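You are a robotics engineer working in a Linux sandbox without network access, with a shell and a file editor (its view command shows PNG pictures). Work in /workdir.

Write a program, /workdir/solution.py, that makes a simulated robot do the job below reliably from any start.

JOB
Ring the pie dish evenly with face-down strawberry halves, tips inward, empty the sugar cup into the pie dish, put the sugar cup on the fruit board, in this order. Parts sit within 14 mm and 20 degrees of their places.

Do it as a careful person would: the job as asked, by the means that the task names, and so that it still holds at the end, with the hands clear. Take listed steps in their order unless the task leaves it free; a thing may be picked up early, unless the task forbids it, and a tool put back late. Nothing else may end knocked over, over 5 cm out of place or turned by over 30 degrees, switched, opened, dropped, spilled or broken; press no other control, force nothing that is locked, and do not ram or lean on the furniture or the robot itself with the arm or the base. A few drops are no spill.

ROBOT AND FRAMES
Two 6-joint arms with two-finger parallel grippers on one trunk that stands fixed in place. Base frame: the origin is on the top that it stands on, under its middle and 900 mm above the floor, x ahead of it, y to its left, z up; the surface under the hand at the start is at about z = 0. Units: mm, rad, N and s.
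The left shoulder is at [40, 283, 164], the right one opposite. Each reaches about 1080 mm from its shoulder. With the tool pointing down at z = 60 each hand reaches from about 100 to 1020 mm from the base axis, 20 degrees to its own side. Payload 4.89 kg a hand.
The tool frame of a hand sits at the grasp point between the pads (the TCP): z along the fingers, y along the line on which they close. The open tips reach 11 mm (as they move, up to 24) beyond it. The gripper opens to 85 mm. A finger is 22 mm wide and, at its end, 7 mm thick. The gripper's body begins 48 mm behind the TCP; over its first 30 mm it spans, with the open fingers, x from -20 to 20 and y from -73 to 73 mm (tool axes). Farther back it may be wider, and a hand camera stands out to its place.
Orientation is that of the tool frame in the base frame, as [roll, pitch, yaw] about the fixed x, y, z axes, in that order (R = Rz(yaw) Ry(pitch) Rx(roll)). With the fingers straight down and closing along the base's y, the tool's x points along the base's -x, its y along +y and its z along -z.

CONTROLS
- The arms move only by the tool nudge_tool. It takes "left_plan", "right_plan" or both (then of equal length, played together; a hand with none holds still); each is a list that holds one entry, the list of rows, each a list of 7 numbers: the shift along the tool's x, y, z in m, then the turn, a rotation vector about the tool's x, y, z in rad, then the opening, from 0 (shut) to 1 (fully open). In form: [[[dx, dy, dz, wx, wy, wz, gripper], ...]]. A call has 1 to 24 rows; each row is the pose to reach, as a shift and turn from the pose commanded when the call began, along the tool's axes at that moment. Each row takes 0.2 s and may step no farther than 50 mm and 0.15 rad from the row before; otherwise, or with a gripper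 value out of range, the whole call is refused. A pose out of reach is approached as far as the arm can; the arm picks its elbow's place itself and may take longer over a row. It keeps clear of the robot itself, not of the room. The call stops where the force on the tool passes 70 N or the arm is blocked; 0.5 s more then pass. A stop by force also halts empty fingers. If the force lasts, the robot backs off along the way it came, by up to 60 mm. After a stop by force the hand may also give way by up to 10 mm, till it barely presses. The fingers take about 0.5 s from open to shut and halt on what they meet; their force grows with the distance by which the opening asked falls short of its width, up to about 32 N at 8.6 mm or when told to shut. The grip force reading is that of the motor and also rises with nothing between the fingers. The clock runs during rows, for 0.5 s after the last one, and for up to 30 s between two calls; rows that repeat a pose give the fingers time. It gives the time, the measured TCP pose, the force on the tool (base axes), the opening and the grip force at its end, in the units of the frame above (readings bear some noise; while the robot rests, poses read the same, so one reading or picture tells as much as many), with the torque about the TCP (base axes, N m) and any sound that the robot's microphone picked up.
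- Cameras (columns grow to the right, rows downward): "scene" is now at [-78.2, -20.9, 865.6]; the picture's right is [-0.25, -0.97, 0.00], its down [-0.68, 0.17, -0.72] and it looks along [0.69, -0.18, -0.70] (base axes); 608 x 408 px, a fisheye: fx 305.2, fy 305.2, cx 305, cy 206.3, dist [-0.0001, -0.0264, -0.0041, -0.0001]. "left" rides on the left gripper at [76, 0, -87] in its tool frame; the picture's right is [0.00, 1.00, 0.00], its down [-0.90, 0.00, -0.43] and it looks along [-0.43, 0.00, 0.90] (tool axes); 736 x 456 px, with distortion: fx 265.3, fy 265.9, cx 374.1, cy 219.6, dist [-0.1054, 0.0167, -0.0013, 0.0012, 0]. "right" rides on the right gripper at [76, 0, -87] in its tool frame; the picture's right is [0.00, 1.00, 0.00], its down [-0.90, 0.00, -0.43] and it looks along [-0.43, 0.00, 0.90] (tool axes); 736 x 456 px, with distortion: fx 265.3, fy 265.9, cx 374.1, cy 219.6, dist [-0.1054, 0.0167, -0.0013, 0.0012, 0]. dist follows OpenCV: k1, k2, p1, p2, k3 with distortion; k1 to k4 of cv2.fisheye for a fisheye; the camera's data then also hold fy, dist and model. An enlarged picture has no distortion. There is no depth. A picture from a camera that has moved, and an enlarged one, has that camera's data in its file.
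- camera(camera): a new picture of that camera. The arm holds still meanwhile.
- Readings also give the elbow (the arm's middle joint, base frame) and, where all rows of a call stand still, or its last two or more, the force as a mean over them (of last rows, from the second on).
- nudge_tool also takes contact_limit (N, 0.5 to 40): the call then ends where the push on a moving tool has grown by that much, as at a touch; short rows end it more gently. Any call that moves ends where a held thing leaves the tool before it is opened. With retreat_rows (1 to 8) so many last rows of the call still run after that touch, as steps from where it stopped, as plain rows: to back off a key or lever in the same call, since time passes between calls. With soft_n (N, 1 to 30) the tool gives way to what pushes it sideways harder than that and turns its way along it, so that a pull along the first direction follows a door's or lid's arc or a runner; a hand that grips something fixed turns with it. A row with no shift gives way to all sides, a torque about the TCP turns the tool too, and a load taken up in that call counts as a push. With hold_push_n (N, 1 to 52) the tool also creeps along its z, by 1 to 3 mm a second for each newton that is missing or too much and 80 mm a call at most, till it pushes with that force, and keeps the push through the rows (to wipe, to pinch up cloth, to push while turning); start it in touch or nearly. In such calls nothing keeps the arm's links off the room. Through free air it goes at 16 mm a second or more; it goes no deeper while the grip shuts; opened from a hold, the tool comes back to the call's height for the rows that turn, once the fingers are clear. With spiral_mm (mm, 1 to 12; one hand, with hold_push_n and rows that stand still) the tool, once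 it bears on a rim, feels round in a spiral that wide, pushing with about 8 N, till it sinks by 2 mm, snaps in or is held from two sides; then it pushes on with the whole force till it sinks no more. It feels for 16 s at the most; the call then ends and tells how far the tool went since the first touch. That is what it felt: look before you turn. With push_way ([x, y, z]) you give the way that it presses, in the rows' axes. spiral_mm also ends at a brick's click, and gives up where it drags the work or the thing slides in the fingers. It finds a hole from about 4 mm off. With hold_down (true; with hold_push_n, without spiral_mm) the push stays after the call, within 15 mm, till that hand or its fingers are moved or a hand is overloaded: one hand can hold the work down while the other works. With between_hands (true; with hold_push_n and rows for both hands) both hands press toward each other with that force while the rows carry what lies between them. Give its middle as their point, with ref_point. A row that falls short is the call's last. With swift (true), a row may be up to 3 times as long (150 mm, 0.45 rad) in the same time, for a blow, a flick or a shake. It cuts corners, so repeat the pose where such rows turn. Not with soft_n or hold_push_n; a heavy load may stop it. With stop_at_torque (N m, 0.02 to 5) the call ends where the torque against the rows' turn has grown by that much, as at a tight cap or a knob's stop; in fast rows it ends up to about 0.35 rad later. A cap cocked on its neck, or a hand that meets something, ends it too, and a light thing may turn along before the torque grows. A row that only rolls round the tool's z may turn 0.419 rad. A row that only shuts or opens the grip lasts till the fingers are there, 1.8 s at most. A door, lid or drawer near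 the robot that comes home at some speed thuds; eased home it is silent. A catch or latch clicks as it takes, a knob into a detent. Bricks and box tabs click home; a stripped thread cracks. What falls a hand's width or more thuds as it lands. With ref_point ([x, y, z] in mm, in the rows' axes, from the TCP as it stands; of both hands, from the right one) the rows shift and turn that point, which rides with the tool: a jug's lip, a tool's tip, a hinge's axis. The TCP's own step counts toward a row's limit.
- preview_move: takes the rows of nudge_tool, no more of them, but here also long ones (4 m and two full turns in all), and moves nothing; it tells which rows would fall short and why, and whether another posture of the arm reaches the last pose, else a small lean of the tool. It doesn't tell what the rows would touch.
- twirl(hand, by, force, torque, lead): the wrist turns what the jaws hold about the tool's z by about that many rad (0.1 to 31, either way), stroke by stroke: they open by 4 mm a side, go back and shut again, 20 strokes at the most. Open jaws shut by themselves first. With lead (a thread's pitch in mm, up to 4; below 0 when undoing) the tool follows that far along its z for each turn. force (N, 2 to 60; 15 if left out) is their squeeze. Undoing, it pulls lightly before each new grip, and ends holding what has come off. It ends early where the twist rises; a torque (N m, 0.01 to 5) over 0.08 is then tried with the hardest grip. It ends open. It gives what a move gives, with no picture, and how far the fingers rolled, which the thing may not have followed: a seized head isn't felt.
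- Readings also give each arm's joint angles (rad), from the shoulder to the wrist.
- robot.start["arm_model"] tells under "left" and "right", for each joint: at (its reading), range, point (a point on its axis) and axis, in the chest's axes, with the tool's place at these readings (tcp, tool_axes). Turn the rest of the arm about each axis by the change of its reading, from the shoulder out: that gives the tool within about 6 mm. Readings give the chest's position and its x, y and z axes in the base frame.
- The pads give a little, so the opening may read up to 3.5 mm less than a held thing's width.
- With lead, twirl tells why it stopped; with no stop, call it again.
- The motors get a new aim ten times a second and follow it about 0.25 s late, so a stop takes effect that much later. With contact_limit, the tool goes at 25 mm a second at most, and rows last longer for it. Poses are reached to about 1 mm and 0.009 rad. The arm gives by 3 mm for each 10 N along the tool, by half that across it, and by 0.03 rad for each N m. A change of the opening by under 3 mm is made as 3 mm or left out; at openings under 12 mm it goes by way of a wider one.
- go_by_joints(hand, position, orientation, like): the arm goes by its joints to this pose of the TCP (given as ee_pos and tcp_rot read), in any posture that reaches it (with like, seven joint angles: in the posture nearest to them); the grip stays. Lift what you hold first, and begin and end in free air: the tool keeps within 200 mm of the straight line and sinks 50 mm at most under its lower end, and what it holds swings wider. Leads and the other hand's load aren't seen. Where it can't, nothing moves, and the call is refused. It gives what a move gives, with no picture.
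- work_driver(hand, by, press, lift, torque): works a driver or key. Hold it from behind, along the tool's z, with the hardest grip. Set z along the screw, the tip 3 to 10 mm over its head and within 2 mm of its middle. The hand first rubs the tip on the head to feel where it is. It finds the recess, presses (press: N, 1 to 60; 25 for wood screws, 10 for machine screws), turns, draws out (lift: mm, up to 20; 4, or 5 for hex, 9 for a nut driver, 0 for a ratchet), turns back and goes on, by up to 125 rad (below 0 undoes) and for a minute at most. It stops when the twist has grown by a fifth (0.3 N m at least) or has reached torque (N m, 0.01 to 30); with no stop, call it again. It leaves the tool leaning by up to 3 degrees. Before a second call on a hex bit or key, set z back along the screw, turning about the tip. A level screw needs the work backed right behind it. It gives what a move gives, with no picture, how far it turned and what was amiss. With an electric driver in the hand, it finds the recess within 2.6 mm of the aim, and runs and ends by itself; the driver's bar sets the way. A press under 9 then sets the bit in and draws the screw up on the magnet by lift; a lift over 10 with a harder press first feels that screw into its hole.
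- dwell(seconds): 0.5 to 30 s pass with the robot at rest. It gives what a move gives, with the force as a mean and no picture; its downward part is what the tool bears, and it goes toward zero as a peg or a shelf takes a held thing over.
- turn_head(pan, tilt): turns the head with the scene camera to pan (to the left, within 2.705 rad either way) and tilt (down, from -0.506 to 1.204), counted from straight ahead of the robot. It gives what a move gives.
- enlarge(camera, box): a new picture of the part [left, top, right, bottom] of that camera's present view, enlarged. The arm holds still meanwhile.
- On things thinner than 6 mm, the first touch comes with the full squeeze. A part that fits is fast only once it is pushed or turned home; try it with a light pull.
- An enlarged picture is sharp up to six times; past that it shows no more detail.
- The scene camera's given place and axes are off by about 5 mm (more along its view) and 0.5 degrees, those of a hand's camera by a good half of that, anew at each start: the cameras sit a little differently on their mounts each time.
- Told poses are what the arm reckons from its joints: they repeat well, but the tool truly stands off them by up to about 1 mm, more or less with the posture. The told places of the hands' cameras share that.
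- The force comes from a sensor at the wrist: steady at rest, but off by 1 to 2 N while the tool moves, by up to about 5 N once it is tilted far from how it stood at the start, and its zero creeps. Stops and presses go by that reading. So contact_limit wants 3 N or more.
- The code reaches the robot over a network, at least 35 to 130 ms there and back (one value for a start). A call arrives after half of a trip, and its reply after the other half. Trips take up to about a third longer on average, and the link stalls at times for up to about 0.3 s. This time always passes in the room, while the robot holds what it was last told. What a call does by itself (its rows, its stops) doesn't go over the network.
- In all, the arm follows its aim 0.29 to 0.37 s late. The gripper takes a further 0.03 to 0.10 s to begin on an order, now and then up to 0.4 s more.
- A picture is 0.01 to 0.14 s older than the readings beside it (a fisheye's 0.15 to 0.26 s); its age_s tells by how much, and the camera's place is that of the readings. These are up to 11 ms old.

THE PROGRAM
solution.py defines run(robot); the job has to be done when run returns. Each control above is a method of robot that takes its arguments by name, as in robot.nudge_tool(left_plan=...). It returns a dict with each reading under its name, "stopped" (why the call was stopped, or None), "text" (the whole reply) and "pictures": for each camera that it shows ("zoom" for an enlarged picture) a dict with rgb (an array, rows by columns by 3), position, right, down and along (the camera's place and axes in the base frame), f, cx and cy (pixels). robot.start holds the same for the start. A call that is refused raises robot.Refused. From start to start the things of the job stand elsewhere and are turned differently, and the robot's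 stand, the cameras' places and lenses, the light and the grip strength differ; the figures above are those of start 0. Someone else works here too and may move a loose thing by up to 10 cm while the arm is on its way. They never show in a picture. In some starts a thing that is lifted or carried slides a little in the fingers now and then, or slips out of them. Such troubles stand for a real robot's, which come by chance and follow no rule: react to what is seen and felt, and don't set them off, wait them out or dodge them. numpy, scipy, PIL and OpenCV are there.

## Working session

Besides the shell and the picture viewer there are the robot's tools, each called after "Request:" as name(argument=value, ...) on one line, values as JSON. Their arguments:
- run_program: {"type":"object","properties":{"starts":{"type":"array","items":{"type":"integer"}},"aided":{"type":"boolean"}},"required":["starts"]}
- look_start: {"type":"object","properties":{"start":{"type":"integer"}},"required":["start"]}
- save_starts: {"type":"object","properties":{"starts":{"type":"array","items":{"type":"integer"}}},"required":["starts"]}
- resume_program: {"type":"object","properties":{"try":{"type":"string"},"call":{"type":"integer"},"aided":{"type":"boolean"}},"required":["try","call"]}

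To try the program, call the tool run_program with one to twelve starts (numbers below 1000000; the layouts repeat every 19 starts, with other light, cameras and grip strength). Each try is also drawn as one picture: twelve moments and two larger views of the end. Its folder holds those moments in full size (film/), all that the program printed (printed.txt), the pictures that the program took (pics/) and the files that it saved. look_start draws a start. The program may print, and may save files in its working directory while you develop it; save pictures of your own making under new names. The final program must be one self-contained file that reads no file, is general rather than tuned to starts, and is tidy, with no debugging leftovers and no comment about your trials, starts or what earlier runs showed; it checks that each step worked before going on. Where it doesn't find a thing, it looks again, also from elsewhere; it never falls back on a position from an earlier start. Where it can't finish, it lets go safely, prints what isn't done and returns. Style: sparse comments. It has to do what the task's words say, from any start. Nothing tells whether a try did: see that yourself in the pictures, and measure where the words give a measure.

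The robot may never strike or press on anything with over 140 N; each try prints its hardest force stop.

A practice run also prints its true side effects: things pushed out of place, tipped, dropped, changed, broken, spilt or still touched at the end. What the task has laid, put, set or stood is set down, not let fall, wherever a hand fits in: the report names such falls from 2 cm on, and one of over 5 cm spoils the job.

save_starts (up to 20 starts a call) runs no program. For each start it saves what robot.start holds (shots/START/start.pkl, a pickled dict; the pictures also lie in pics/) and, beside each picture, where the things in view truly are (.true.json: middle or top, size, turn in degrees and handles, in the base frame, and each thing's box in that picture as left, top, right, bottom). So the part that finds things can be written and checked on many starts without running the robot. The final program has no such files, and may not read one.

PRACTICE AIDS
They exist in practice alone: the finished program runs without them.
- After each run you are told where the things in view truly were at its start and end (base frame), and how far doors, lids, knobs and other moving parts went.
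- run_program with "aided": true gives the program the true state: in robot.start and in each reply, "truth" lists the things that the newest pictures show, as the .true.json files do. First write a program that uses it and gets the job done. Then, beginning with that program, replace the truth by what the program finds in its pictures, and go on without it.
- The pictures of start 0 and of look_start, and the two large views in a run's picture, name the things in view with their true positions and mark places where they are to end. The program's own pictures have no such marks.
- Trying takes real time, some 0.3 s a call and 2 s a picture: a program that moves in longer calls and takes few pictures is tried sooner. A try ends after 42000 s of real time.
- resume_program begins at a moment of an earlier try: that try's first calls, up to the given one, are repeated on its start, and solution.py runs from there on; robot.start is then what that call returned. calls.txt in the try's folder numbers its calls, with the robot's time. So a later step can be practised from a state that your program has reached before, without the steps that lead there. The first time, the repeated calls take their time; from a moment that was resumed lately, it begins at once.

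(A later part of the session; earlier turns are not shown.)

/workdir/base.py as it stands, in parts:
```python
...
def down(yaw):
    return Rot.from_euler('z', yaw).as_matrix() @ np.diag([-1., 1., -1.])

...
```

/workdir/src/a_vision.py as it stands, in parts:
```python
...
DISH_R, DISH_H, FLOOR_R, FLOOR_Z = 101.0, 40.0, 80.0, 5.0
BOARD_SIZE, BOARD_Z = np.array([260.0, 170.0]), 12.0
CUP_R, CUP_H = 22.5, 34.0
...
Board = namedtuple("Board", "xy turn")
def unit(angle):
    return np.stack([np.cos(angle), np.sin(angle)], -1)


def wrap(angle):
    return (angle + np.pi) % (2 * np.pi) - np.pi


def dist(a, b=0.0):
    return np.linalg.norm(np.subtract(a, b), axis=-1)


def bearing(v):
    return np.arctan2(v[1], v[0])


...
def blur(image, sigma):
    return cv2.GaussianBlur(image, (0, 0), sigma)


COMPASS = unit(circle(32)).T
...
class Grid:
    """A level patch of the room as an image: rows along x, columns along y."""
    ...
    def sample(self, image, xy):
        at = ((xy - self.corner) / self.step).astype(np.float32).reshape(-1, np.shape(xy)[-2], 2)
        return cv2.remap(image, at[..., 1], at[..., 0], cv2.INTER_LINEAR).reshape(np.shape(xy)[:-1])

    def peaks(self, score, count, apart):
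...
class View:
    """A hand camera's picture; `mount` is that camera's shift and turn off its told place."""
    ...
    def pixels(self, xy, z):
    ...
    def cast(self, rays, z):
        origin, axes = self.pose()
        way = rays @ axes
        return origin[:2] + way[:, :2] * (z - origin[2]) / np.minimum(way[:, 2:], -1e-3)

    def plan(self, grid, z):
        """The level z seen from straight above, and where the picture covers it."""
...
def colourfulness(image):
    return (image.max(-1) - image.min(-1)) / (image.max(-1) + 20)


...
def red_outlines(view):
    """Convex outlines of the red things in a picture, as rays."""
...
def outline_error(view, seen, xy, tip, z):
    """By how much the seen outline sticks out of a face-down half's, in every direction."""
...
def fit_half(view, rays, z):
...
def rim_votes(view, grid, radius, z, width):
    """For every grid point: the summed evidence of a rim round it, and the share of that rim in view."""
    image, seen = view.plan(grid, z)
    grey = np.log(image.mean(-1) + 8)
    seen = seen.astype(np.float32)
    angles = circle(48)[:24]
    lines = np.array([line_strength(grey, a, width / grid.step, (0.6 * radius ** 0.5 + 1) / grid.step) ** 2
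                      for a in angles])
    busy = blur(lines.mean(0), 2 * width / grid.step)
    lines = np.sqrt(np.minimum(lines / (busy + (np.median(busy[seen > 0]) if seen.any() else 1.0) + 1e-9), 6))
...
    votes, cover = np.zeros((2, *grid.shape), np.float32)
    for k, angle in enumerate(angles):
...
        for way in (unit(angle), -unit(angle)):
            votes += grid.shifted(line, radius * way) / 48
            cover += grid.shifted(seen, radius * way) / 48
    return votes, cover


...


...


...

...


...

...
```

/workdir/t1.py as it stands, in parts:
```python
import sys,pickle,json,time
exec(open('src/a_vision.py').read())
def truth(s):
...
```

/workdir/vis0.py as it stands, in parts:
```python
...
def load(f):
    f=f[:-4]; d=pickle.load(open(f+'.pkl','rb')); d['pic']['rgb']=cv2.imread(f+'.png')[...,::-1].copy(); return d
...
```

```bash
cd /workdir; python3 - <<'E'
s=open('src/a_vision.py').read()
s=s.replace('''    votes, cover = np.zeros((2, *grid.shape), np.float32)
    for k, angle in enumerate(angles):
        line = blur(lines[k] - lines[(k + 12) % 24], width / grid.step) * seen
''','''    coloured = 0.7 * (colourfulness(image) > 0.38).astype(np.float32)
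    votes, cover = np.zeros((2, *grid.shape), np.float32)
    for k, angle in enumerate(angles):
        line = blur(lines[k] - lines[(k + 12) % 24] - coloured, width / grid.step) * seen
''')
s+='''

def find_rims(views, centre, reach, radius, z, step, count=1):
    """The likeliest middles of a level rim within reach of a point, with their scores."""
    grid = Grid(centre, np.add(reach, radius + 12), step)
    votes, cover = np.sum([rim_votes(view, grid, radius, z, 1.2 * step) for view in views], 0)
    score = blur(votes, 1.0) / np.maximum(cover, 0.7)
    score[np.any(np.abs(grid.xy - centre) > reach, -1)] = -np.inf
    return grid.peaks(score, count, 25)


def graininess(view, centre, z):
    """Relative contrast of grain-sized texture on the floor of the cup."""
    grid = Grid(centre, 18, 0.3)
    grey = np.log(view.plan(grid, z)[0].mean(-1) + 8)
    return float(np.abs(blur(grey, 1.5) - blur(grey, 4))[dist(grid.xy, centre) < 11].mean())


# ---------------------------------------------------------------- board

def board_edge(turn):
    """Points along the board's edges about its middle, and their inward normals."""
    points, normals = [], []
    for k in range(4):
        out, along = unit(turn + k * np.pi / 2), unit(turn + (k + 1) * np.pi / 2)
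        depth, length = np.roll(BOARD_SIZE, k) / 2
        for s in np.arange(15 - length, length - 14, 5):
            points.append(depth * out + s * along)
            normals.append(-out)
    return np.array(points), np.array(normals)


def find_board(views, centre, reach):
    """The pale rectangle of the board's size: its pose, and the share of its edges that show."""
    grid = Grid(centre, np.add(reach, 170), 2.0)
    slope, cover = np.zeros((2, *grid.shape), np.float32), np.zeros(grid.shape, np.float32)
    for view in views:
        image, seen = view.plan(grid, BOARD_Z)
        change = np.array(np.gradient(blur(np.log(image[..., :2].min(-1) + 8), 1.0)))
        slope += change / (np.hypot(*change) + 0.02) * seen * (colourfulness(image) < 0.38)
        cover += seen
    slope /= np.maximum(cover, 1)

    def scores(field, turn, places):
        points, normals = board_edge(turn)
        return sum(grid.sample(field[i], places[:, None] + points) @ normals[:, i] for i in (0, 1)) / len(points)

    wide = [blur(part, 1.5) for part in slope]
    places = Grid(centre, reach, 6.0).xy.reshape(-1, 2)
    table = np.array([scores(wide, turn, places) for turn in circle(90)[:45]])
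    turn, at = np.unravel_index(table.argmax(), table.shape)
    places, turns = Grid(places[at], 6, 0.5).xy.reshape(-1, 2), circle(90)[turn] + np.radians(np.arange(-4, 4.1, 0.5))
    table = np.array([scores(slope, turn, places) for turn in turns])
    turn, at = np.unravel_index(table.argmax(), table.shape)
    return Board(places[at], turns[turn]), float(table.max())


def off_board(board, xy):
    """How far a point lies outside the board; below zero inside."""
    local = (xy - board.xy) @ np.array([unit(board.turn), unit(board.turn + np.pi / 2)]).T
    return (np.abs(local) - BOARD_SIZE / 2).max(-1)


def calibrate(mount, sightings, halves):
    """Fits a camera's mount to outlines (view, rays, index of the half) seen from several sides."""
    def errors(p):
        mount[:] = p[:6]
        poses = p[6:].reshape(-1, 3)
        parts = [outline_error(view, view.cast(rays, halves[k].z), poses[k, :2], poses[k, 2], halves[k].z)
                 for view, rays, k in sightings]
        return np.concatenate(parts + [p[:3] / 3, p[3:6] / 0.004])

    guess = np.concatenate([mount] + [[*half.xy, half.tip] for half in halves])
    fit = least_squares(errors, guess, loss="soft_l1", f_scale=0.5, x_scale="jac", max_nfev=20)
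    return float(np.sqrt((errors(fit.x) ** 2).mean()))
'''
open('src/a_vision.py','w').write(s)
E
cat > src/b_arm.py <<'E'


# ---------------------------------------------------------------- arms

FULL_GAP = 85.0
CAMERA_OUT, CAMERA_BACK = 76.0, 87.0
TRAVEL_Z, LOOK_Z, PARK_Z = 100.0, 185.0, 320.0


def tips(gap):
    """How far the fingertips reach beyond the TCP."""
    return np.interp(gap, [0, 20, 38, 50, 60, 85], [24.3, 24.3, 23.2, 21.2, 19.1, 11.5])


def tool_axes(yaw, lean=0.0):
    """At yaw 0 the hand camera is on the robot's side; a lean swings the fingers toward the camera."""
    return Rotation.from_euler("ZY", [yaw, lean + np.pi]).as_matrix()


class Arm:
    def __init__(self, robot, side):
        self.robot, self.side = robot, side
        self.base = np.array(robot.start["arm_model"][side]["point"][0][:2])
        self.outward = np.sign(self.base[1])
        self.mount, self.calibrated = np.zeros(6), False
        self.asked_gap = FULL_GAP
        self.read(robot.start)

    def read(self, reply):
        self.pos = np.array(reply[self.side + "_ee_pos"], float)
        self.axes = Rotation.from_euler("xyz", reply[self.side + "_tcp_rot"]).as_matrix()
        self.gap, self.squeeze = reply[self.side + "_finger_gap"], reply[self.side + "_grasp_force"]
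        self.xy, self.z = self.pos[:2], self.pos[2]
        self.lean = np.arctan2(self.axes[2, 0], -self.axes[2, 2])
        self.yaw = bearing(self.axes[:, 1]) - np.pi / 2

    def heading(self, xy):
        """Direction of the arm's plane when its wrist is over xy."""
        return bearing(xy - self.base) + self.outward * np.arcsin(min(134 / dist(xy, self.base), 1))

    def reaches(self, xy, z, yaw, lean=0.0):
        axes = tool_axes(yaw, lean)
        wrist = np.r_[xy, z] - 242 * axes[:, 2]
        heading = self.heading(wrist[:2])
        link = np.cross(axes[:, 2], np.r_[unit(heading + np.pi / 2), 0])
        if dist(link) < 0.25:
            return False
        link /= dist(link)
        forearm_end = wrist - 100 * link
        span = np.hypot((forearm_end[:2] - self.base) @ unit(heading), forearm_end[2] - 164)
        return 200 < span < 800 and forearm_end[2] > 135 and -link @ axes[:, 0] > np.cos(2.85)

    def unwound(self, xy, yaw):
        heading = self.heading(xy)
        return heading + wrap(yaw - heading)

    def play(self, poses, **options):
        rows = [[*(self.axes.T @ (pos - self.pos) / 1000), *Rotation.from_matrix(self.axes.T @ axes).as_rotvec(),
                 gap / FULL_GAP] for pos, axes, gap in poses]
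        reply = self.robot.nudge_tool(**{self.side + "_plan": [np.array(rows).tolist()]}, **options)
        self.read(reply)
        if reply["stopped"]: log("stopped", self.pos, reply["stopped"][:110])  #DEV
        return not reply["stopped"]

    def go(self, xy=None, z=None, yaw=None, lean=None, gap=None, step=40.0, turn=0.13, touch=None):
        """Moves in a straight line; false if it was stopped on the way."""
        xy, z = self.xy if xy is None else xy, self.z if z is None else z
        goal = np.r_[xy, z, self.unwound(xy, self.yaw if yaw is None else yaw), self.lean if lean is None else lean]
        self.asked_gap = self.asked_gap if gap is None else gap
        options = {"contact_limit": touch} if touch else {}
        for _ in range(6):
            here = np.r_[self.pos, self.unwound(self.xy, self.yaw), self.lean]
            count = int(max(dist(goal[:3], here[:3]) / step, dist(goal[3:], here[3:]) / turn)) + 1
            way = np.linspace(here, goal, count + 1)[1:25]
            if not self.play([(p[:3], tool_axes(*p[3:]), self.asked_gap) for p in way], **options):
                return False
            if count <= 24:
                return True
        return False

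    def grip(self, *gaps):
        """Drives the fingers through these openings and lets them settle."""
        self.asked_gap = gaps[-1]
        self.play([(self.pos, self.axes, gap) for gap in gaps for _ in range(2)])

    def travel(self, xy, z, yaw, lean=0.0, gap=None):
        """Goes there with an empty hand, over everything on the counter."""
        if self.z < TRAVEL_Z - 5 and dist(xy, self.xy) > 25:
            self.go(z=TRAVEL_Z)
        if z < TRAVEL_Z - 5 and dist(xy, self.xy) > 25:
            self.go(xy, TRAVEL_Z, yaw, lean, gap)
        return self.go(xy, z, yaw, lean, gap)

    def park(self):
        spot = self.base + [380, 90 * self.outward]
        if dist(self.xy, spot) > 20:
            if self.z < LOOK_Z - 10:
                self.go(self.xy + 25 * unit(bearing(self.base - self.xy)) * (self.z > 60), LOOK_Z)
            self.go(spot, PARK_Z, 0.0, 0.0)

    def vantage(self, xy, z, yaws=None):
        """A hand pose at height z whose camera looks down on xy, or None."""
        ahead = CAMERA_OUT - 0.17 * (z + CAMERA_BACK)
        options = [(abs(aside) + 8 * abs(wrap(yaw - self.yaw)),
                    xy + ahead * unit(yaw) + aside * unit(yaw + np.pi / 2), yaw)
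                   for yaw in (circle(16) if yaws is None else yaws) for aside in np.linspace(-0.8, 0.8, 9) * z]
        for _, spot, yaw in sorted(options, key=lambda option: option[0]):
            if self.reaches(spot, z, yaw):
                return spot, z, yaw
        return None

    def look(self, xy=None, z=0.0, radius=0.0):
        """A picture; enlarged on the disc round xy if one is given."""
        if xy is not None:
            lens = View(self.robot.start["pictures"][self.side], np.zeros(6))
            lens.told_origin = self.pos + self.axes @ [CAMERA_OUT, 0, -CAMERA_BACK]
            lens.told_axes = lens.told_axes @ self.start_axes() @ self.axes.T
            ring = lens.pixels(xy + radius * COMPASS.T, z)
            low, high = np.clip(ring.min(0), 0, lens.size), np.clip(ring.max(0), 0, lens.size)
            if np.all(high - low > 40):
                reply = self.robot.enlarge(camera=self.side, box=[int(v) for v in (*low, *high)])
                return View(reply["pictures"]["zoom"], self.mount)
        return View(self.robot.camera(camera=self.side)["pictures"][self.side], self.mount)

    def start_axes(self):
        return Rotation.from_euler("xyz", self.robot.start[self.side + "_tcp_rot"]).as_matrix()
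E
cat > src/c_job.py <<'E'


# ---------------------------------------------------------------- the job

COUNTER_MIDDLE, COUNTER_REACH = np.array([620.0, 0.0]), np.array([240.0, 700.0])
RING_R = 53.0            # the cut ends then lie just inside the dish's wall
GRIP_BACK = 7.5          # a half is held this far behind its middle, where it is widest
OPEN_GAP, RELEASE_GAP = 47.0, 41.5
CARRY_Z = 71.5           # a held half just clears the dish's rim
CUP_GRIP_Z, CUP_CARRY_Z = 27.0, 75.0
CUP_LEAN, POUR_LEAN = np.radians(56), np.radians(-70)
GOOD_FIT = 1.3


class GiveUp(Exception):
    pass


def grip_point(xy, tip):
    return xy - GRIP_BACK * unit(tip)


class Job:
    def __init__(self, robot):
        self.robot = robot
        self.arms = [Arm(robot, "left"), Arm(robot, "right")]
        self.arm = None
        self.dish = self.board = self.cup = None
        self.inside, self.outside, self.bystanders = [], [], []
        self.count = 0

    def use(self, arm):
        """Gives the working space to this arm."""
        for other in self.arms:
            if other is not arm:
                other.park()
        self.arm = arm
        return arm

    def nearest_arm(self, xy):
        return min(self.arms, key=lambda arm: dist(arm.base, xy))

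    def look_down_on(self, xy, z, radius, height=LOOK_Z):
        """A picture from above, by the working arm if it gets there."""
        arm = self.arm or self.nearest_arm(xy)
        pose = arm.vantage(xy, height)
        if pose is None:
            arm = self.nearest_arm(xy)
            pose = arm.vantage(xy, height)
        if pose is None:
            raise GiveUp("a thing is out of reach")
        self.use(arm).travel(*pose)
        return arm.look(xy, z, radius)

    # ------------------------------------------------------------ finding things

    def survey(self, attempt):
        """Wide pictures of the counter from both hands, from another place at each attempt."""
        x, spread, z, yaw = [(640, 0, 290, 0.0), (600, 80, 260, 0.5), (670, -30, 250, -0.4)][attempt % 3]
        spots = [np.array([x, 170.0 + spread]), np.array([x, -300.0 - spread])]
        for arm in self.arms:
            if arm.z < LOOK_Z - 10:
                arm.go(z=LOOK_Z)
        for arm, spot in sorted(zip(self.arms, spots), key=lambda pair: pair[0] is not self.arm):
            arm.go(spot, z, yaw * arm.outward, 0.0, FULL_GAP)
        tag("survey")  #DEV
        return [view for arm in self.arms for view in (arm.look(), arm.look(arm.xy - 30 * unit(arm.yaw), 20, 170))]

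    def level_at(self, xy):
        if self.dish is not None and dist(xy, self.dish) < DISH_R - 8:
            return FLOOR_Z
        return BOARD_Z if off_board(self.board, xy) < 0 else 0.0

    def halves_in(self, view):
        """Every red thing of about a half's size, as (half, outline)."""
        found = []
        for rays in red_outlines(view):
            seen = view.cast(rays, 12.0)
            if 15 < np.ptp(seen @ COMPASS, axis=0).max() < 100:
                found.append((fit_half(view, rays, self.level_at(seen.mean(0))), rays))
        return found

    def first_look(self):
        opening = [View(self.robot.start["pictures"][arm.side], arm.mount) for arm in self.arms]
        for attempt in range(3):
            views = self.survey(attempt)
            self.board, score = find_board(views, COUNTER_MIDDLE, COUNTER_REACH)
            log("board", score); check("fruit board", self.board.xy)  #DEV
            if score > 0.3:
                break
        else:
            raise GiveUp("the fruit board was not found")
        for view in opening:
            things = [half for half, _ in self.halves_in(view)]
            self.bystanders += [half.xy for half in things if half.z != BOARD_Z]
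            self.count = max(self.count, sum(half.z == BOARD_Z and half.misfit < 3 for half in things))
        self.cup_guesses = find_rims(views, COUNTER_MIDDLE, COUNTER_REACH, CUP_R, CUP_H, 1.5, 4)
        log("cups", self.cup_guesses); check("sugar cup", self.cup_guesses[0][0])  #DEV
        self.find_dish(views)
        self.use(self.nearest_arm(self.board.xy))
        self.look_at_board()
        self.count = max(self.count, len(self.outside))
        if not self.count:
            raise GiveUp("no strawberry halves were found")

    def find_dish(self, views=None):
        for attempt in range(3):
            guesses = find_rims(views or self.survey(attempt), COUNTER_MIDDLE, COUNTER_REACH, DISH_R - 2, DISH_H - 2,
                                1.5, 3)
            log("dishes", guesses); check("pie dish", guesses[0][0])  #DEV
            if any(self.see_dish(xy) for xy, score in guesses if score > 0.35):
                return
            views = None
        raise GiveUp("the pie dish was not found")

    def see_dish(self, near):
        """Measures the dish and the halves in it from above; false if it is not near that place."""
        for _ in range(2):
            tag("dish")  #DEV
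            view = self.look_down_on(near, DISH_H, DISH_R + 10)
            (xy, score), = find_rims([view], near, 40, DISH_R - 0.5, DISH_H - 1, 0.7)
            log("dish", score); check("pie dish", xy)  #DEV
            if score < 0.35:
                return False
            if dist(xy, near) < 12:
                self.dish = xy
                self.inside = [half for half, _ in self.halves_in(view) if dist(half.xy, xy) < DISH_R]
                for half in self.inside: check("strawberry half", half.xy, half)  #DEV
                return True
            near = xy
        return False

    def look_into_dish(self):
        if not self.see_dish(self.dish):
            self.find_dish()

    def look_at_board(self):
        """Measures the board and the halves on it."""
        for attempt in range(4):
            tag("board")  #DEV
            view = self.look_down_on(self.board.xy, BOARD_Z, 400, 240.0)
            board, score = find_board([view], self.board.xy, 130)
            log("board", score); check("fruit board", board.xy)  #DEV
            if score < 0.35:
                self.board = find_board(self.survey(attempt), COUNTER_MIDDLE, COUNTER_REACH)[0]
                continue
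            settled, self.board = dist(board.xy, self.board.xy) < 25, board
            if settled:
                self.outside = [half for half, _ in self.halves_in(view) if half.z == BOARD_Z]
                for half in self.outside: check("strawberry half", half.xy, half)  #DEV
                return
        raise GiveUp("the fruit board was not found")

    def find_strays(self, attempt):
        """Looks round the board and the dish for halves that lie on the counter."""
        tag("stray")  #DEV
        for share in ((0.5, 0.0, 1.0), (0.3, 0.8, -0.3, 1.3))[attempt % 2]:
            spot = self.board.xy + share * (self.dish - self.board.xy)
            for half, _ in self.halves_in(self.look_down_on(spot, 0.0, 500, 240.0 + 30 * (attempt % 2))):
                known = self.bystanders + [other.xy for other in self.inside + self.outside]
                near = min(off_board(self.board, half.xy), dist(half.xy, self.dish) - DISH_R) < 140
                if near and half.z == 0 and all(dist(half.xy, xy) > 28 for xy in known):
                    self.outside.append(half)
                    check("strawberry half", half.xy, half)  #DEV
            if len(self.inside) + len(self.outside) >= self.count:
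                return

    def calibrate(self, arm, halves):
        """Finds how the hand camera really sits, from the halves seen from three sides."""
        halves = [half for half in halves if half.misfit < GOOD_FIT]
        if arm.calibrated or len(halves) < 3:
            return
        self.use(arm)
        middle = np.mean([half.xy for half in halves], 0)
        while not arm.reaches(middle, 150, arm.heading(middle)):
            middle = middle + 15 * unit(bearing(arm.base - middle))
        sightings = []
        tag("calib")  #DEV
        for turn, height in ((-1.7, 150), (0.0, 110), (1.7, 150)):
            arm.travel(middle, height, arm.heading(middle) + turn, gap=FULL_GAP)
            view = arm.look()
            for half, rays in self.halves_in(view):
                k = int(np.argmin([dist(half.xy, other.xy) for other in halves]))
                if half.misfit < GOOD_FIT and dist(half.xy, halves[k].xy) < 14:
                    sightings.append((view, rays, k))
        if len(sightings) >= 8 and len({id(view) for view, _, _ in sightings}) == 3:
            error = calibrate(arm.mount, sightings, halves)
            log("calib", arm.side, len(sightings), error, arm.mount[:3], np.degrees(arm.mount[3:]))  #DEV
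            arm.calibrated = error < 0.9
            if not arm.calibrated:
                arm.mount[:] = 0

    # ------------------------------------------------------------ the ring

    def places(self, phase):
        return [(self.dish + RING_R * unit(angle), wrap(angle + np.pi)) for angle in phase + circle(self.count)]

    def sort_ring(self, phase):
        """For the ring at this phase: its free places, and the halves in the dish that are on none."""
        free, misplaced = [], list(self.inside)
        for xy, tip in self.places(phase):
            sitting = [k for k, half in enumerate(misplaced) if half.misfit < GOOD_FIT
                       and dist(half.xy, xy) < 6.5 and abs(wrap(half.tip - tip)) < np.radians(11)]
            if sitting:
                misplaced.pop(sitting[0])
            else:
                free.append((xy, tip))
        return free, misplaced

    def ring_phases(self):
        """The phase that the halves in the dish have set, or else a choice of phases."""
        angles = np.array([bearing(half.xy - self.dish) for half in self.inside])
        if len(angles):
            phase = min(angles, key=lambda angle: len(self.sort_ring(angle)[0]))
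            off = wrap((angles - phase) * self.count) / self.count
            phase += off[np.abs(off) < 0.12].mean()
            if len(self.sort_ring(phase)[0]) < self.count:
                return [phase]
        return circle(8) / self.count

    def way_to_carry(self, half, xy, tip):
        """The handiest (effort, arm, flip) to take a half to a place; flip 0 has the camera on the tip's side."""
        ways = [(1000.0, None, 0.0)]
        for arm in self.arms:
            for flip in (0.0, np.pi):
                ends = [(grip_point(*end), end[1] + np.pi + flip) for end in ((half.xy, half.tip), (xy, tip))]
                if all(arm.reaches(spot, TRAVEL_Z, yaw) for spot, yaw in ends):
                    swing = abs(arm.unwound(*ends[0]) - arm.unwound(*ends[1]))
                    stretch = max(dist(spot, arm.base) for spot, _ in ends)
                    effort = swing + max(stretch - 800, 0) / 30 + 2 * (arm is not self.arm) + 1.5 * (flip > 0)
                    ways.append((effort, arm, flip))
        return min(ways, key=lambda way: way[0])

    def next_move(self, phase):
        """Matches loose halves to free places; gives the whole effort and the move to make first."""
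        free, misplaced = self.sort_ring(phase)
        loose = misplaced + self.outside
        ways = [[self.way_to_carry(half, *place) for place in free] for half in loose]
        effort = np.array([[way[0] for way in row] for row in ways])
        for i, half in enumerate(loose):
            for k, (xy, _) in enumerate(free):
                if any(other is not half and dist(other.xy, xy) < 42 for other in misplaced):
                    effort[i, k] += 100
        pairs = list(zip(*linear_sum_assignment(effort)))
        i, k = min(pairs, key=lambda pair: effort[pair] - 2000 * (pair[0] < len(misplaced)))
        move = (loose[i], free[k], *ways[i][k][1:]) if effort[i, k] < 100 else self.detour(loose[i], free[k][0])
        return sum(effort[pair] for pair in pairs), move

    def detour(self, half, goal):
        """A move to a free spot on the board, as near the goal as may be."""
        spots = Grid(self.board.xy, 130, 12).xy.reshape(-1, 2)
        for xy in spots[np.argsort(dist(spots, goal))]:
            if off_board(self.board, xy) < -32 and all(dist(xy, other.xy) > 58 for other in self.outside):
                _, arm, flip = self.way_to_carry(half, xy, half.tip)
                if arm:
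                    return half, (xy, half.tip), arm, flip
        raise GiveUp("a strawberry half is out of reach")

    def lay_ring(self):
        searches = 0
        self.calibrate(self.arm, self.outside)
        for _ in range(4 * self.count + 6):
            self.look_into_dish()
            phases = self.ring_phases()
            if not self.sort_ring(phases[0])[0]:
                return
            if len(self.inside) + len(self.outside) < self.count:
                self.look_at_board()
            if len(self.inside) + len(self.outside) < self.count:
                self.find_strays(searches)
                searches += 1
            if not self.outside and not self.sort_ring(phases[0])[1]:
                if searches > 2:
                    raise GiveUp("a strawberry half is missing")
                continue
            _, (half, place, arm, flip) = min(map(self.next_move, phases), key=lambda plan: plan[0])
            if not arm.calibrated:
                self.calibrate(arm, min(self.inside, self.outside, key=lambda halves: len(halves) < 3 or min(
                    dist(other.xy, arm.base) for other in halves) / 2000))
            log("move", arm.side, half.xy, "->", place[0], "flip", flip)  #DEV
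            self.outside = [other for other in self.outside if other is not half]
            self.move_half(self.use(arm), half, place, flip)
        raise GiveUp("the halves would not stay in their places")

    def move_half(self, arm, half, place, flip):
        half = self.take_half(arm, half, flip)
        if half is not None:
            lift = arm.z - half.z
            arm.go(z=CARRY_Z, step=15)
            if not self.lay_half(arm, place, flip, lift) and self.holds_half(arm):
                self.lay_half(arm, (half.xy, half.tip), flip, lift, insist=True)
        arm.go(z=TRAVEL_Z)

    def take_half(self, arm, half, flip):
        """Grips a half lightly across its width; gives it as last seen, or None."""
        tag("hover")  #DEV
        for _ in range(3):
            arm.travel(grip_point(half.xy, half.tip), CARRY_Z, half.tip + np.pi + flip, gap=OPEN_GAP)
            seen = [other for other, _ in self.halves_in(arm.look(half.xy, half.z, 48))
                    if dist(other.xy, half.xy) < 25]
            if not seen:
                return None
            before, half = half, min(seen, key=lambda other: other.misfit)
            check("strawberry half", half.xy, half)  #DEV
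            if dist(half.xy, before.xy) < 8 and abs(wrap(half.tip - before.tip)) < 0.25:
                break
        xy, yaw = grip_point(half.xy, half.tip), half.tip + np.pi + flip
        if not arm.reaches(xy, CARRY_Z, yaw):
            return None
        ground = half.z + tips(OPEN_GAP)
        arm.go(xy, ground + 24, yaw, 0.0)
        if arm.go(xy, ground + 4, yaw, 0.0, step=5, touch=3):
            arm.go(xy, ground - 4, yaw, 0.0, step=1.5, touch=3)
        log("touch", arm.z - ground)  #DEV
        if arm.z > ground + 3.5:
            return None
        half = half._replace(z=arm.z - tips(OPEN_GAP))
        arm.go(xy, half.z + tips(34) + 0.7, yaw, 0.0)
        if self.squeeze_lightly(arm):
            return half
        arm.grip(OPEN_GAP)
        return None

    def squeeze_lightly(self, arm):
        """Closes in small steps till the half is felt; a harder grip would crush it."""
        gap = 34.5
        arm.grip(gap)
        log("grip", gap, arm.gap, arm.squeeze)  #DEV
        while arm.squeeze < 3.0 and gap > 27:
            # The fingers make no step under 3 mm, so they back off first.
            gap -= 1.3
            arm.grip(gap + 4.6, gap)
            log("grip", gap, arm.gap, arm.squeeze)  #DEV
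        return arm.squeeze >= 2.0

    def holds_half(self, arm):
        return arm.squeeze > 0.8

    def lay_half(self, arm, place, flip, lift, insist=False):
        """Carries the held half, whose face is `lift` under the TCP, to a place and sets it down."""
        xy, yaw = grip_point(*place), place[1] + np.pi + flip
        arm.go(xy, CARRY_Z, yaw, 0.0, step=30)
        tag("held")  #DEV
        view = arm.look()
        expected = arm.xy + GRIP_BACK * unit(place[1])
        held = [fit_half(view, rays, arm.z - lift) for rays in red_outlines(view)
                if dist(view.cast(rays, arm.z - lift).mean(0), expected) < 25]
        log("held", arm.gap, arm.squeeze, [(h.xy - expected, np.degrees(wrap(h.tip - place[1])), h.misfit) for h in held])  #DEV
        if not self.holds_half(arm):
            return False
        if held and held[0].misfit < GOOD_FIT:
            twist = np.clip(wrap(place[1] - held[0].tip), -0.3, 0.3)
            offset = held[0].xy - arm.xy
            yaw, xy = yaw + twist, place[0] - dist(offset) * unit(bearing(offset) + twist)
        ground = self.level_at(place[0]) + lift
        if arm.go(xy, ground + 30, yaw, 0.0, touch=4) and arm.go(xy, ground + 6, yaw, 0.0, step=4, touch=3):
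            arm.go(xy, ground + 0.5, yaw, 0.0, step=1.5, touch=3)
        log("laid", arm.z - ground, arm.squeeze)  #DEV
        if arm.z > ground + 7 and not insist:
            arm.go(z=CARRY_Z, step=15)
            return False
        arm.grip(RELEASE_GAP)
        arm.go(z=CARRY_Z, step=12)
        return True

    # ------------------------------------------------------------ the sugar

    def cup_yaws(self, arm, xy, z, leans):
        """Hand headings, best first, at which all these leans are within reach; the fingers point inward."""
        best = arm.outward * np.pi / 2
        return [best + off for off in np.radians([0, 15, -15, 30, -30, 45, -45, 60, -60, 75, -75])
                if all(arm.reaches(xy, z, best + off, lean) for lean in leans)]

    def see_cup(self, arm, near, rim_z=CUP_H, reach=25):
        view = arm.look(near, rim_z, CUP_R + reach + 8)
        (xy, score), = find_rims([view], near, reach, CUP_R, rim_z - 0.5, 0.4)
        grains = graininess(view, xy, rim_z - CUP_H + 8)
        log("cup", score, grains); check("sugar cup", xy)  #DEV
        return (xy if score > 0.5 else None), grains

    def take_cup(self):
        tag("cup")  #DEV
        guesses = self.cup_guesses
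        for attempt in range(3):
            for near, _ in guesses:
                arm = self.nearest_arm(near)
                for yaw in self.cup_yaws(arm, near, CUP_GRIP_Z, [CUP_LEAN])[:1]:
                    self.use(arm).travel(near, TRAVEL_Z, yaw, CUP_LEAN, 62)
                    xy, grains = self.see_cup(arm, near)
                    if xy is None:
                        continue
                    arm.go(xy, CUP_GRIP_Z + 45, yaw, CUP_LEAN)
                    if arm.go(xy, CUP_GRIP_Z, yaw, CUP_LEAN, step=4, touch=4):
                        arm.grip(0)
                        log("cupgrip", arm.gap, arm.squeeze)  #DEV
                        if abs(arm.gap - 2 * CUP_R) < 4:
                            arm.go(z=CUP_CARRY_Z, step=12)
                            return arm
                    arm.grip(62)
                    arm.go(z=TRAVEL_Z)
            guesses = find_rims(self.survey(attempt), COUNTER_MIDDLE, COUNTER_REACH, CUP_R, CUP_H, 1.5, 4)
        raise GiveUp("the sugar cup could not be taken")

    def pour(self, arm):
        tag("pour")  #DEV
        self.see_cup(arm, arm.xy, arm.z - CUP_GRIP_Z + CUP_H, 8)
        yaw = self.cup_yaws(arm, self.dish, 100, [CUP_LEAN, 0, POUR_LEAN])[0]
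        xy = self.dish + 10 * unit(yaw)
        arm.go(xy, CUP_CARRY_Z, yaw, CUP_LEAN, step=25)
        arm.look()  #DEV
        for lean, turn in ((-20, 0.1), (-45, 0.035), (-58, 0.035), (-70, 0.05)):
            lean = np.radians(lean)
            arm.go(xy, max(CUP_CARRY_Z, 68 - CAMERA_OUT * np.sin(lean) - CAMERA_BACK * np.cos(lean)), yaw, lean, turn=turn)
        self.robot.dwell(seconds=1.5)
        arm.go(xy, CUP_CARRY_Z + 10, yaw, -0.5, turn=0.1)
        arm.go(xy, CUP_CARRY_Z, yaw, CUP_LEAN, turn=0.1)
        self.see_cup(arm, arm.xy, arm.z - CUP_GRIP_Z + CUP_H, 8)

    def stand_cup(self, arm):
        tag("stand")  #DEV
        xy = self.board.xy
        yaw = self.cup_yaws(arm, xy, CUP_GRIP_Z + BOARD_Z, [CUP_LEAN])[0]
        arm.go(xy, CUP_CARRY_Z, yaw, CUP_LEAN, step=25)
        view = arm.look()
        board, score = find_board([view], self.board.xy, 130)
        log("board", score); check("fruit board", board.xy)  #DEV
        ground = CUP_GRIP_Z + BOARD_Z
        if arm.go(xy, ground + 8, yaw, CUP_LEAN, step=5, touch=4):
            arm.go(xy, ground - 4, yaw, CUP_LEAN, step=1.5, touch=3)
        log("stood", arm.z - ground)  #DEV
        arm.grip(62)
        arm.go(z=TRAVEL_Z, step=15)
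        self.see_cup(arm, xy, CUP_H + BOARD_Z)


def run(robot):
    robot = Rec(robot)  #DEV
    job = Job(robot)
    try:
        job.first_look()
        job.lay_ring()
        job.look_at_board()
        arm = job.take_cup()
        job.pour(arm)
        job.stand_cup(arm)
        job.look_into_dish()
    except GiveUp as reason:
        print("Not done:", reason)
    for arm in job.arms:
        arm.park()
E
cat > src/dev.py <<'E'


import pickle, time
np.set_printoptions(precision=1, suppress=True, linewidth=200)
DEV = dict(tag='', rec=None, lines=[])
def tag(t): DEV['tag'] = t
def fmt(a):
    if isinstance(a, (float, np.floating)): return f'{a:.3g}' if abs(a) < 1 else f'{a:.1f}'
    if isinstance(a, (list, tuple)): return '(' + ' '.join(map(fmt, a)) + ')'
    return str(a)
def log(*a):
    r = DEV['rec']
    if r is None: return
    with open('log.txt', 'a') as f: f.write(f"{r.last['t']:6.1f} c{r.calls} p{r.n-1} " + ' '.join(map(fmt, a)) + '\n')
def check(name, xy, half=None):
    r = DEV['rec']
    if r is None: return
    T = [t for t in (r.truth or []) if t['name'] == name]
    if not T:
        log('   =', name, np.array(xy), *([np.degrees(half.tip), 'z', half.z, 'fit', half.misfit] if half else [])); return
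    t = min(T, key=lambda t: dist(t['centre'][:2], xy))
    log('   ?', name, np.array(xy), 'err', xy - t['centre'][:2], *([np.degrees(wrap(half.tip - np.radians(t['yaw'] + 90))), 'tilt', t['tilt'], 'z', half.z, 'fit', half.misfit] if half else []))
class Rec:
    def __init__(s, robot):
        s.r = robot; s.start = robot.start; s.Refused = robot.Refused; s.last = robot.start; s.n = 0; s.calls = 0
        s.truth = robot.start.get('truth'); s.known = {}; DEV['rec'] = s; s.mounts = {}
    def __getattr__(s, name):
        f = getattr(s.r, name)
        def call(**kw):
            out = f(**kw); s.calls += 1
            if 'left_ee_pos' in out: s.last = out
            if 'sound' in out.get('text', '') or 'thud' in out.get('text', ''): log('SOUND', [l for l in out['text'].split('\n') if 'sound' in l or 'thud' in l])
            if out.get('pictures'):
                s.truth = out.get('truth')
                for t in s.truth or []:
                    if t['name'] in ('pie dish', 'fruit board', 'sugar cup'):
                        o = s.known.get(t['name'])
                        if o is not None and dist(o, t['centre']) > 1.5: log('MOVED', t['name'], o, t['centre'], t['tilt'])
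                        s.known[t['name']] = t['centre']
            for c, p in out.get('pictures', {}).items():
                q = {k: v for k, v in p.items() if k != 'rgb'}
                cv2.imwrite(f"p{s.n:03d}_{DEV['tag']}.png", p['rgb'][..., ::-1])
                pickle.dump(dict(pic=q, cam=kw.get('camera'), zoom=c == 'zoom', truth=out.get('truth'), read={k: v for k, v in s.last.items() if k not in ('pictures', 'truth', 'text')}), open(f"p{s.n:03d}_{DEV['tag']}.pkl", 'wb')); s.n += 1
            return out
        return call
E
cat > build.py <<'E'
import sys
s=''.join(open(f'src/{n}.py').read() for n in('a_vision','b_arm','c_job'))
if len(sys.argv)>1 and sys.argv[1]=='final':
    s=''.join(l for l in s.splitlines(True) if '#DEV' not in l)
else:
    s+=open('src/dev.py').read()
    for f in sys.argv[1:]: s+=open(f).read()
compile(s,'solution.py','exec'); open('solution.py','w').write(s); print(len(s.splitlines()),'lines')
E
python3 build.py; python3 - <<'E'
exec(open('solution.py').read())
print(tool_axes(0)); print(tool_axes(-np.pi/2,1.0))
import pickle,json,time
for s in (0,5,8,13):
    d=pickle.load(open(f'shots/{s}/start.pkl','rb'))
    V=[View(d['pictures'][c],np.zeros(6)) for c in('left','right')]
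    t0=time.time(); print(find_board(V,COUNTER_MIDDLE,COUNTER_REACH),time.time()-t0)
E
```

```text
896 lines
[[-1.  0.  0.]
 [ 0.  1.  0.]
 [-0.  0. -1.]]
[[-0.   1.  -0. ]
 [ 0.5  0.   0.8]
 [ 0.8  0.  -0.5]]
(Board(xy=array([615.5, 193. ]), turn=np.float64(1.3351768777756619)), 0.8212246786583484) 6.944326877593994
(Board(xy=array([636. , 181.5]), turn=np.float64(1.6842427281745278)), 0.7714554749372124) 6.539545774459839
(Board(xy=array([675., 188.]), turn=np.float64(1.1693705988362009)), 0.661387836143678) 6.2715229988098145
(Board(xy=array([673. , 236.5]), turn=np.float64(1.5533430342749532)), 0.8385229339283409) 6.43947958946228
```

Request:
run_program(starts=[0,4], aided=true)

```text
start 0: the program ran to its end; ended at 320 s after 200 calls; force stops 0; side effects: none; picture: runs/007_start0/film.png
truly, at the start (base frame, mm): pie dish middle [614.0, -110.0, 20.0], turned -84.0 degrees; strawberry half middle [631.0, 95.0, 21.0], turned 94.0 degrees; strawberry half middle [658.0, 150.0, 21.0], turned -115.0 degrees; strawberry half middle [659.0, 214.0, 21.0], turned 70.0 degrees; strawberry half middle [675.0, 278.0, 21.0], turned 51.0 degrees; strawberry half middle [572.0, 139.0, 21.0], turned -75.0 degrees; strawberry half middle [575.0, 206.0, 21.0], turned 62.0 degrees; strawberry half middle [602.0, 262.0, 21.0], turned -77.0 degrees; sugar cup middle [634.0, -304.0, 17.0], turned -21.0 degrees; fruit board middle [620.0, 193.0, 6.0], turned 77.0 degrees; strawberry top middle [409.0, 281.0, 21.0], turned -116.0 degrees; strawberry top middle [434.0, 281.0, 13.0], turned -98.0 degrees; strawberry slice middle [335.0, 2.0, 70.0], turned -155.0 degrees; strawberry slice middle [333.0, -23.0, 54.0], turned -47.0 degrees; strawberry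 slice middle [344.0, 16.0, 60.0], turned 86.0 degrees; strawberry slice middle [316.0, -28.0, 55.0], turned -32.0 degrees
truly, at the end (base frame, mm): pie dish middle [614.0, -110.0, 20.0], turned -84.0 degrees; strawberry half middle [665.0, -95.0, 14.0], turned 108.0 degrees; strawberry half middle [587.0, -66.0, 14.0], turned -151.0 degrees; strawberry half middle [634.0, -61.0, 14.0], turned 159.0 degrees; strawberry half middle [619.0, -163.0, 14.0], turned 4.0 degrees; strawberry half middle [576.0, -147.0, 14.0], turned -47.0 degrees; strawberry half middle [659.0, -140.0, 14.0], turned 56.0 degrees; strawberry half middle [563.0, -104.0, 14.0], turned -95.0 degrees; sugar cup middle [620.0, 193.0, 29.0], turned -5.0 degrees; fruit board middle [620.0, 193.0, 6.0], turned 77.0 degrees; scraps tub lid middle [599.0, 700.0, 135.0], turned to -0.0 degrees (shut 0.0, open 108.0); kitchen scale tare button middle [514.0, -515.0, 19.0], slid to -0.0 (shut 0.0, open 2.0); strawberry middle [392.0, 453.0, 14.0], turned -71.0 degrees; strawberry middle [398.0, 406.0, 15.0], turned 76.0 degrees; strawberry middle [340.0, 445.0, 14.0], turned -74.0 degrees; strawberry clamshell middle [345.0, 421.0, 19.0], turned -81.0 degrees
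truly, parts that move: kitchen scale tare button slides from 0 (shut) to 2 (open) mm: -0 at the start, -0 to -0 on the way, -0 at the end; scraps tub lid turns from 0 (shut) to 108 (open) degrees: -0 at the start, -0 to -0 on the way, -0 at the end; clamshell lid turns from 0 (shut) to 180 (open) degrees: 180 at the start, 180 to 180 on the way, 180 at the end

start 4: the program ran to its end; ended at 27 s after 12 calls; force stops 0; side effects: none; picture: runs/007_start4/film.png
truly, at the start (base frame, mm): pie dish middle [656.0, -333.0, 20.0], turned 87.0 degrees; strawberry half middle [707.0, -126.0, 21.0], turned 119.0 degrees; strawberry half middle [707.0, -65.0, 21.0], turned -90.0 degrees; strawberry half middle [681.0, -7.0, 21.0], turned 95.0 degrees; strawberry half middle [668.0, 58.0, 21.0], turned 77.0 degrees; strawberry half middle [635.0, -111.0, 21.0], turned -50.0 degrees; strawberry half middle [609.0, -50.0, 21.0], turned 87.0 degrees; strawberry half middle [609.0, 12.0, 21.0], turned -51.0 degrees; sugar cup middle [631.0, -503.0, 17.0], turned 151.0 degrees; fruit board middle [655.0, -43.0, 6.0], turned 102.0 degrees; strawberry top middle [459.0, 81.0, 21.0], turned -116.0 degrees; strawberry top middle [484.0, 81.0, 13.0], turned -98.0 degrees; strawberry top middle [473.0, 137.0, 10.0], turned -101.0 degrees; strawberry top middle [446.0, 109.0, 10.0], turned -96.0 degrees; strawberry top middle [421.0, 79.0, 11.0], turned -111.0 degrees; clamshell lid middle [415.0, 96.0, 13.0], turned to 180.0 degrees (shut 0.0, open 180.0)
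truly, at the end (base frame, mm): pie dish middle [656.0, -333.0, 20.0], turned 87.0 degrees; strawberry half middle [707.0, -126.0, 21.0], turned 119.0 degrees; strawberry half middle [707.0, -65.0, 21.0], turned -90.0 degrees; strawberry half middle [681.0, -7.0, 21.0], turned 95.0 degrees; strawberry half middle [668.0, 58.0, 21.0], turned 77.0 degrees; strawberry half middle [635.0, -111.0, 21.0], turned -50.0 degrees; strawberry half middle [609.0, -50.0, 21.0], turned 87.0 degrees; strawberry half middle [609.0, 12.0, 21.0], turned -51.0 degrees; sugar cup middle [631.0, -503.0, 17.0], turned 151.0 degrees; fruit board middle [655.0, -43.0, 6.0], turned 102.0 degrees; scraps tub lid middle [649.0, 500.0, 135.0], turned to -0.0 degrees (shut 0.0, open 108.0); sugar dish middle [435.0, -585.0, 23.0], turned -90.0 degrees; scraps tub middle [650.0, 500.0, 64.0], turned -90.0 degrees; tea towel middle [345.0, 502.0, 3.0], its own corners [[178.0, 616.0, 1.0], [180.0, 611.0, 3.0], [187.0, 612.0, 4.0], [192.0, 612.0, 6.0]], 27% lying open; teaspoon middle [265.0, -600.0, 7.0], turned -15.0 degrees; scraps tub handle middle [698.0, 499.0, 47.0], turned to -138.0 degrees (shut -138.0, open 138.0)
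truly, parts that move: clamshell lid turns from 0 (shut) to 180 (open) degrees: 180 at the start, 180 to 180 on the way, 180 at the end; scraps tub lid turns from 0 (shut) to 108 (open) degrees: -0 at the start, -0 to -0 on the way, -0 at the end; scraps tub handle turns from -138 (shut) to 138 (open) degrees: -138 at the start, -138 to -138 on the way, -138 at the end; kitchen scale tare button slides from 0 (shut) to 2 (open) mm: -0 at the start, -0 to -0 on the way, -0 at the end
Not done: no strawberry halves were found
```

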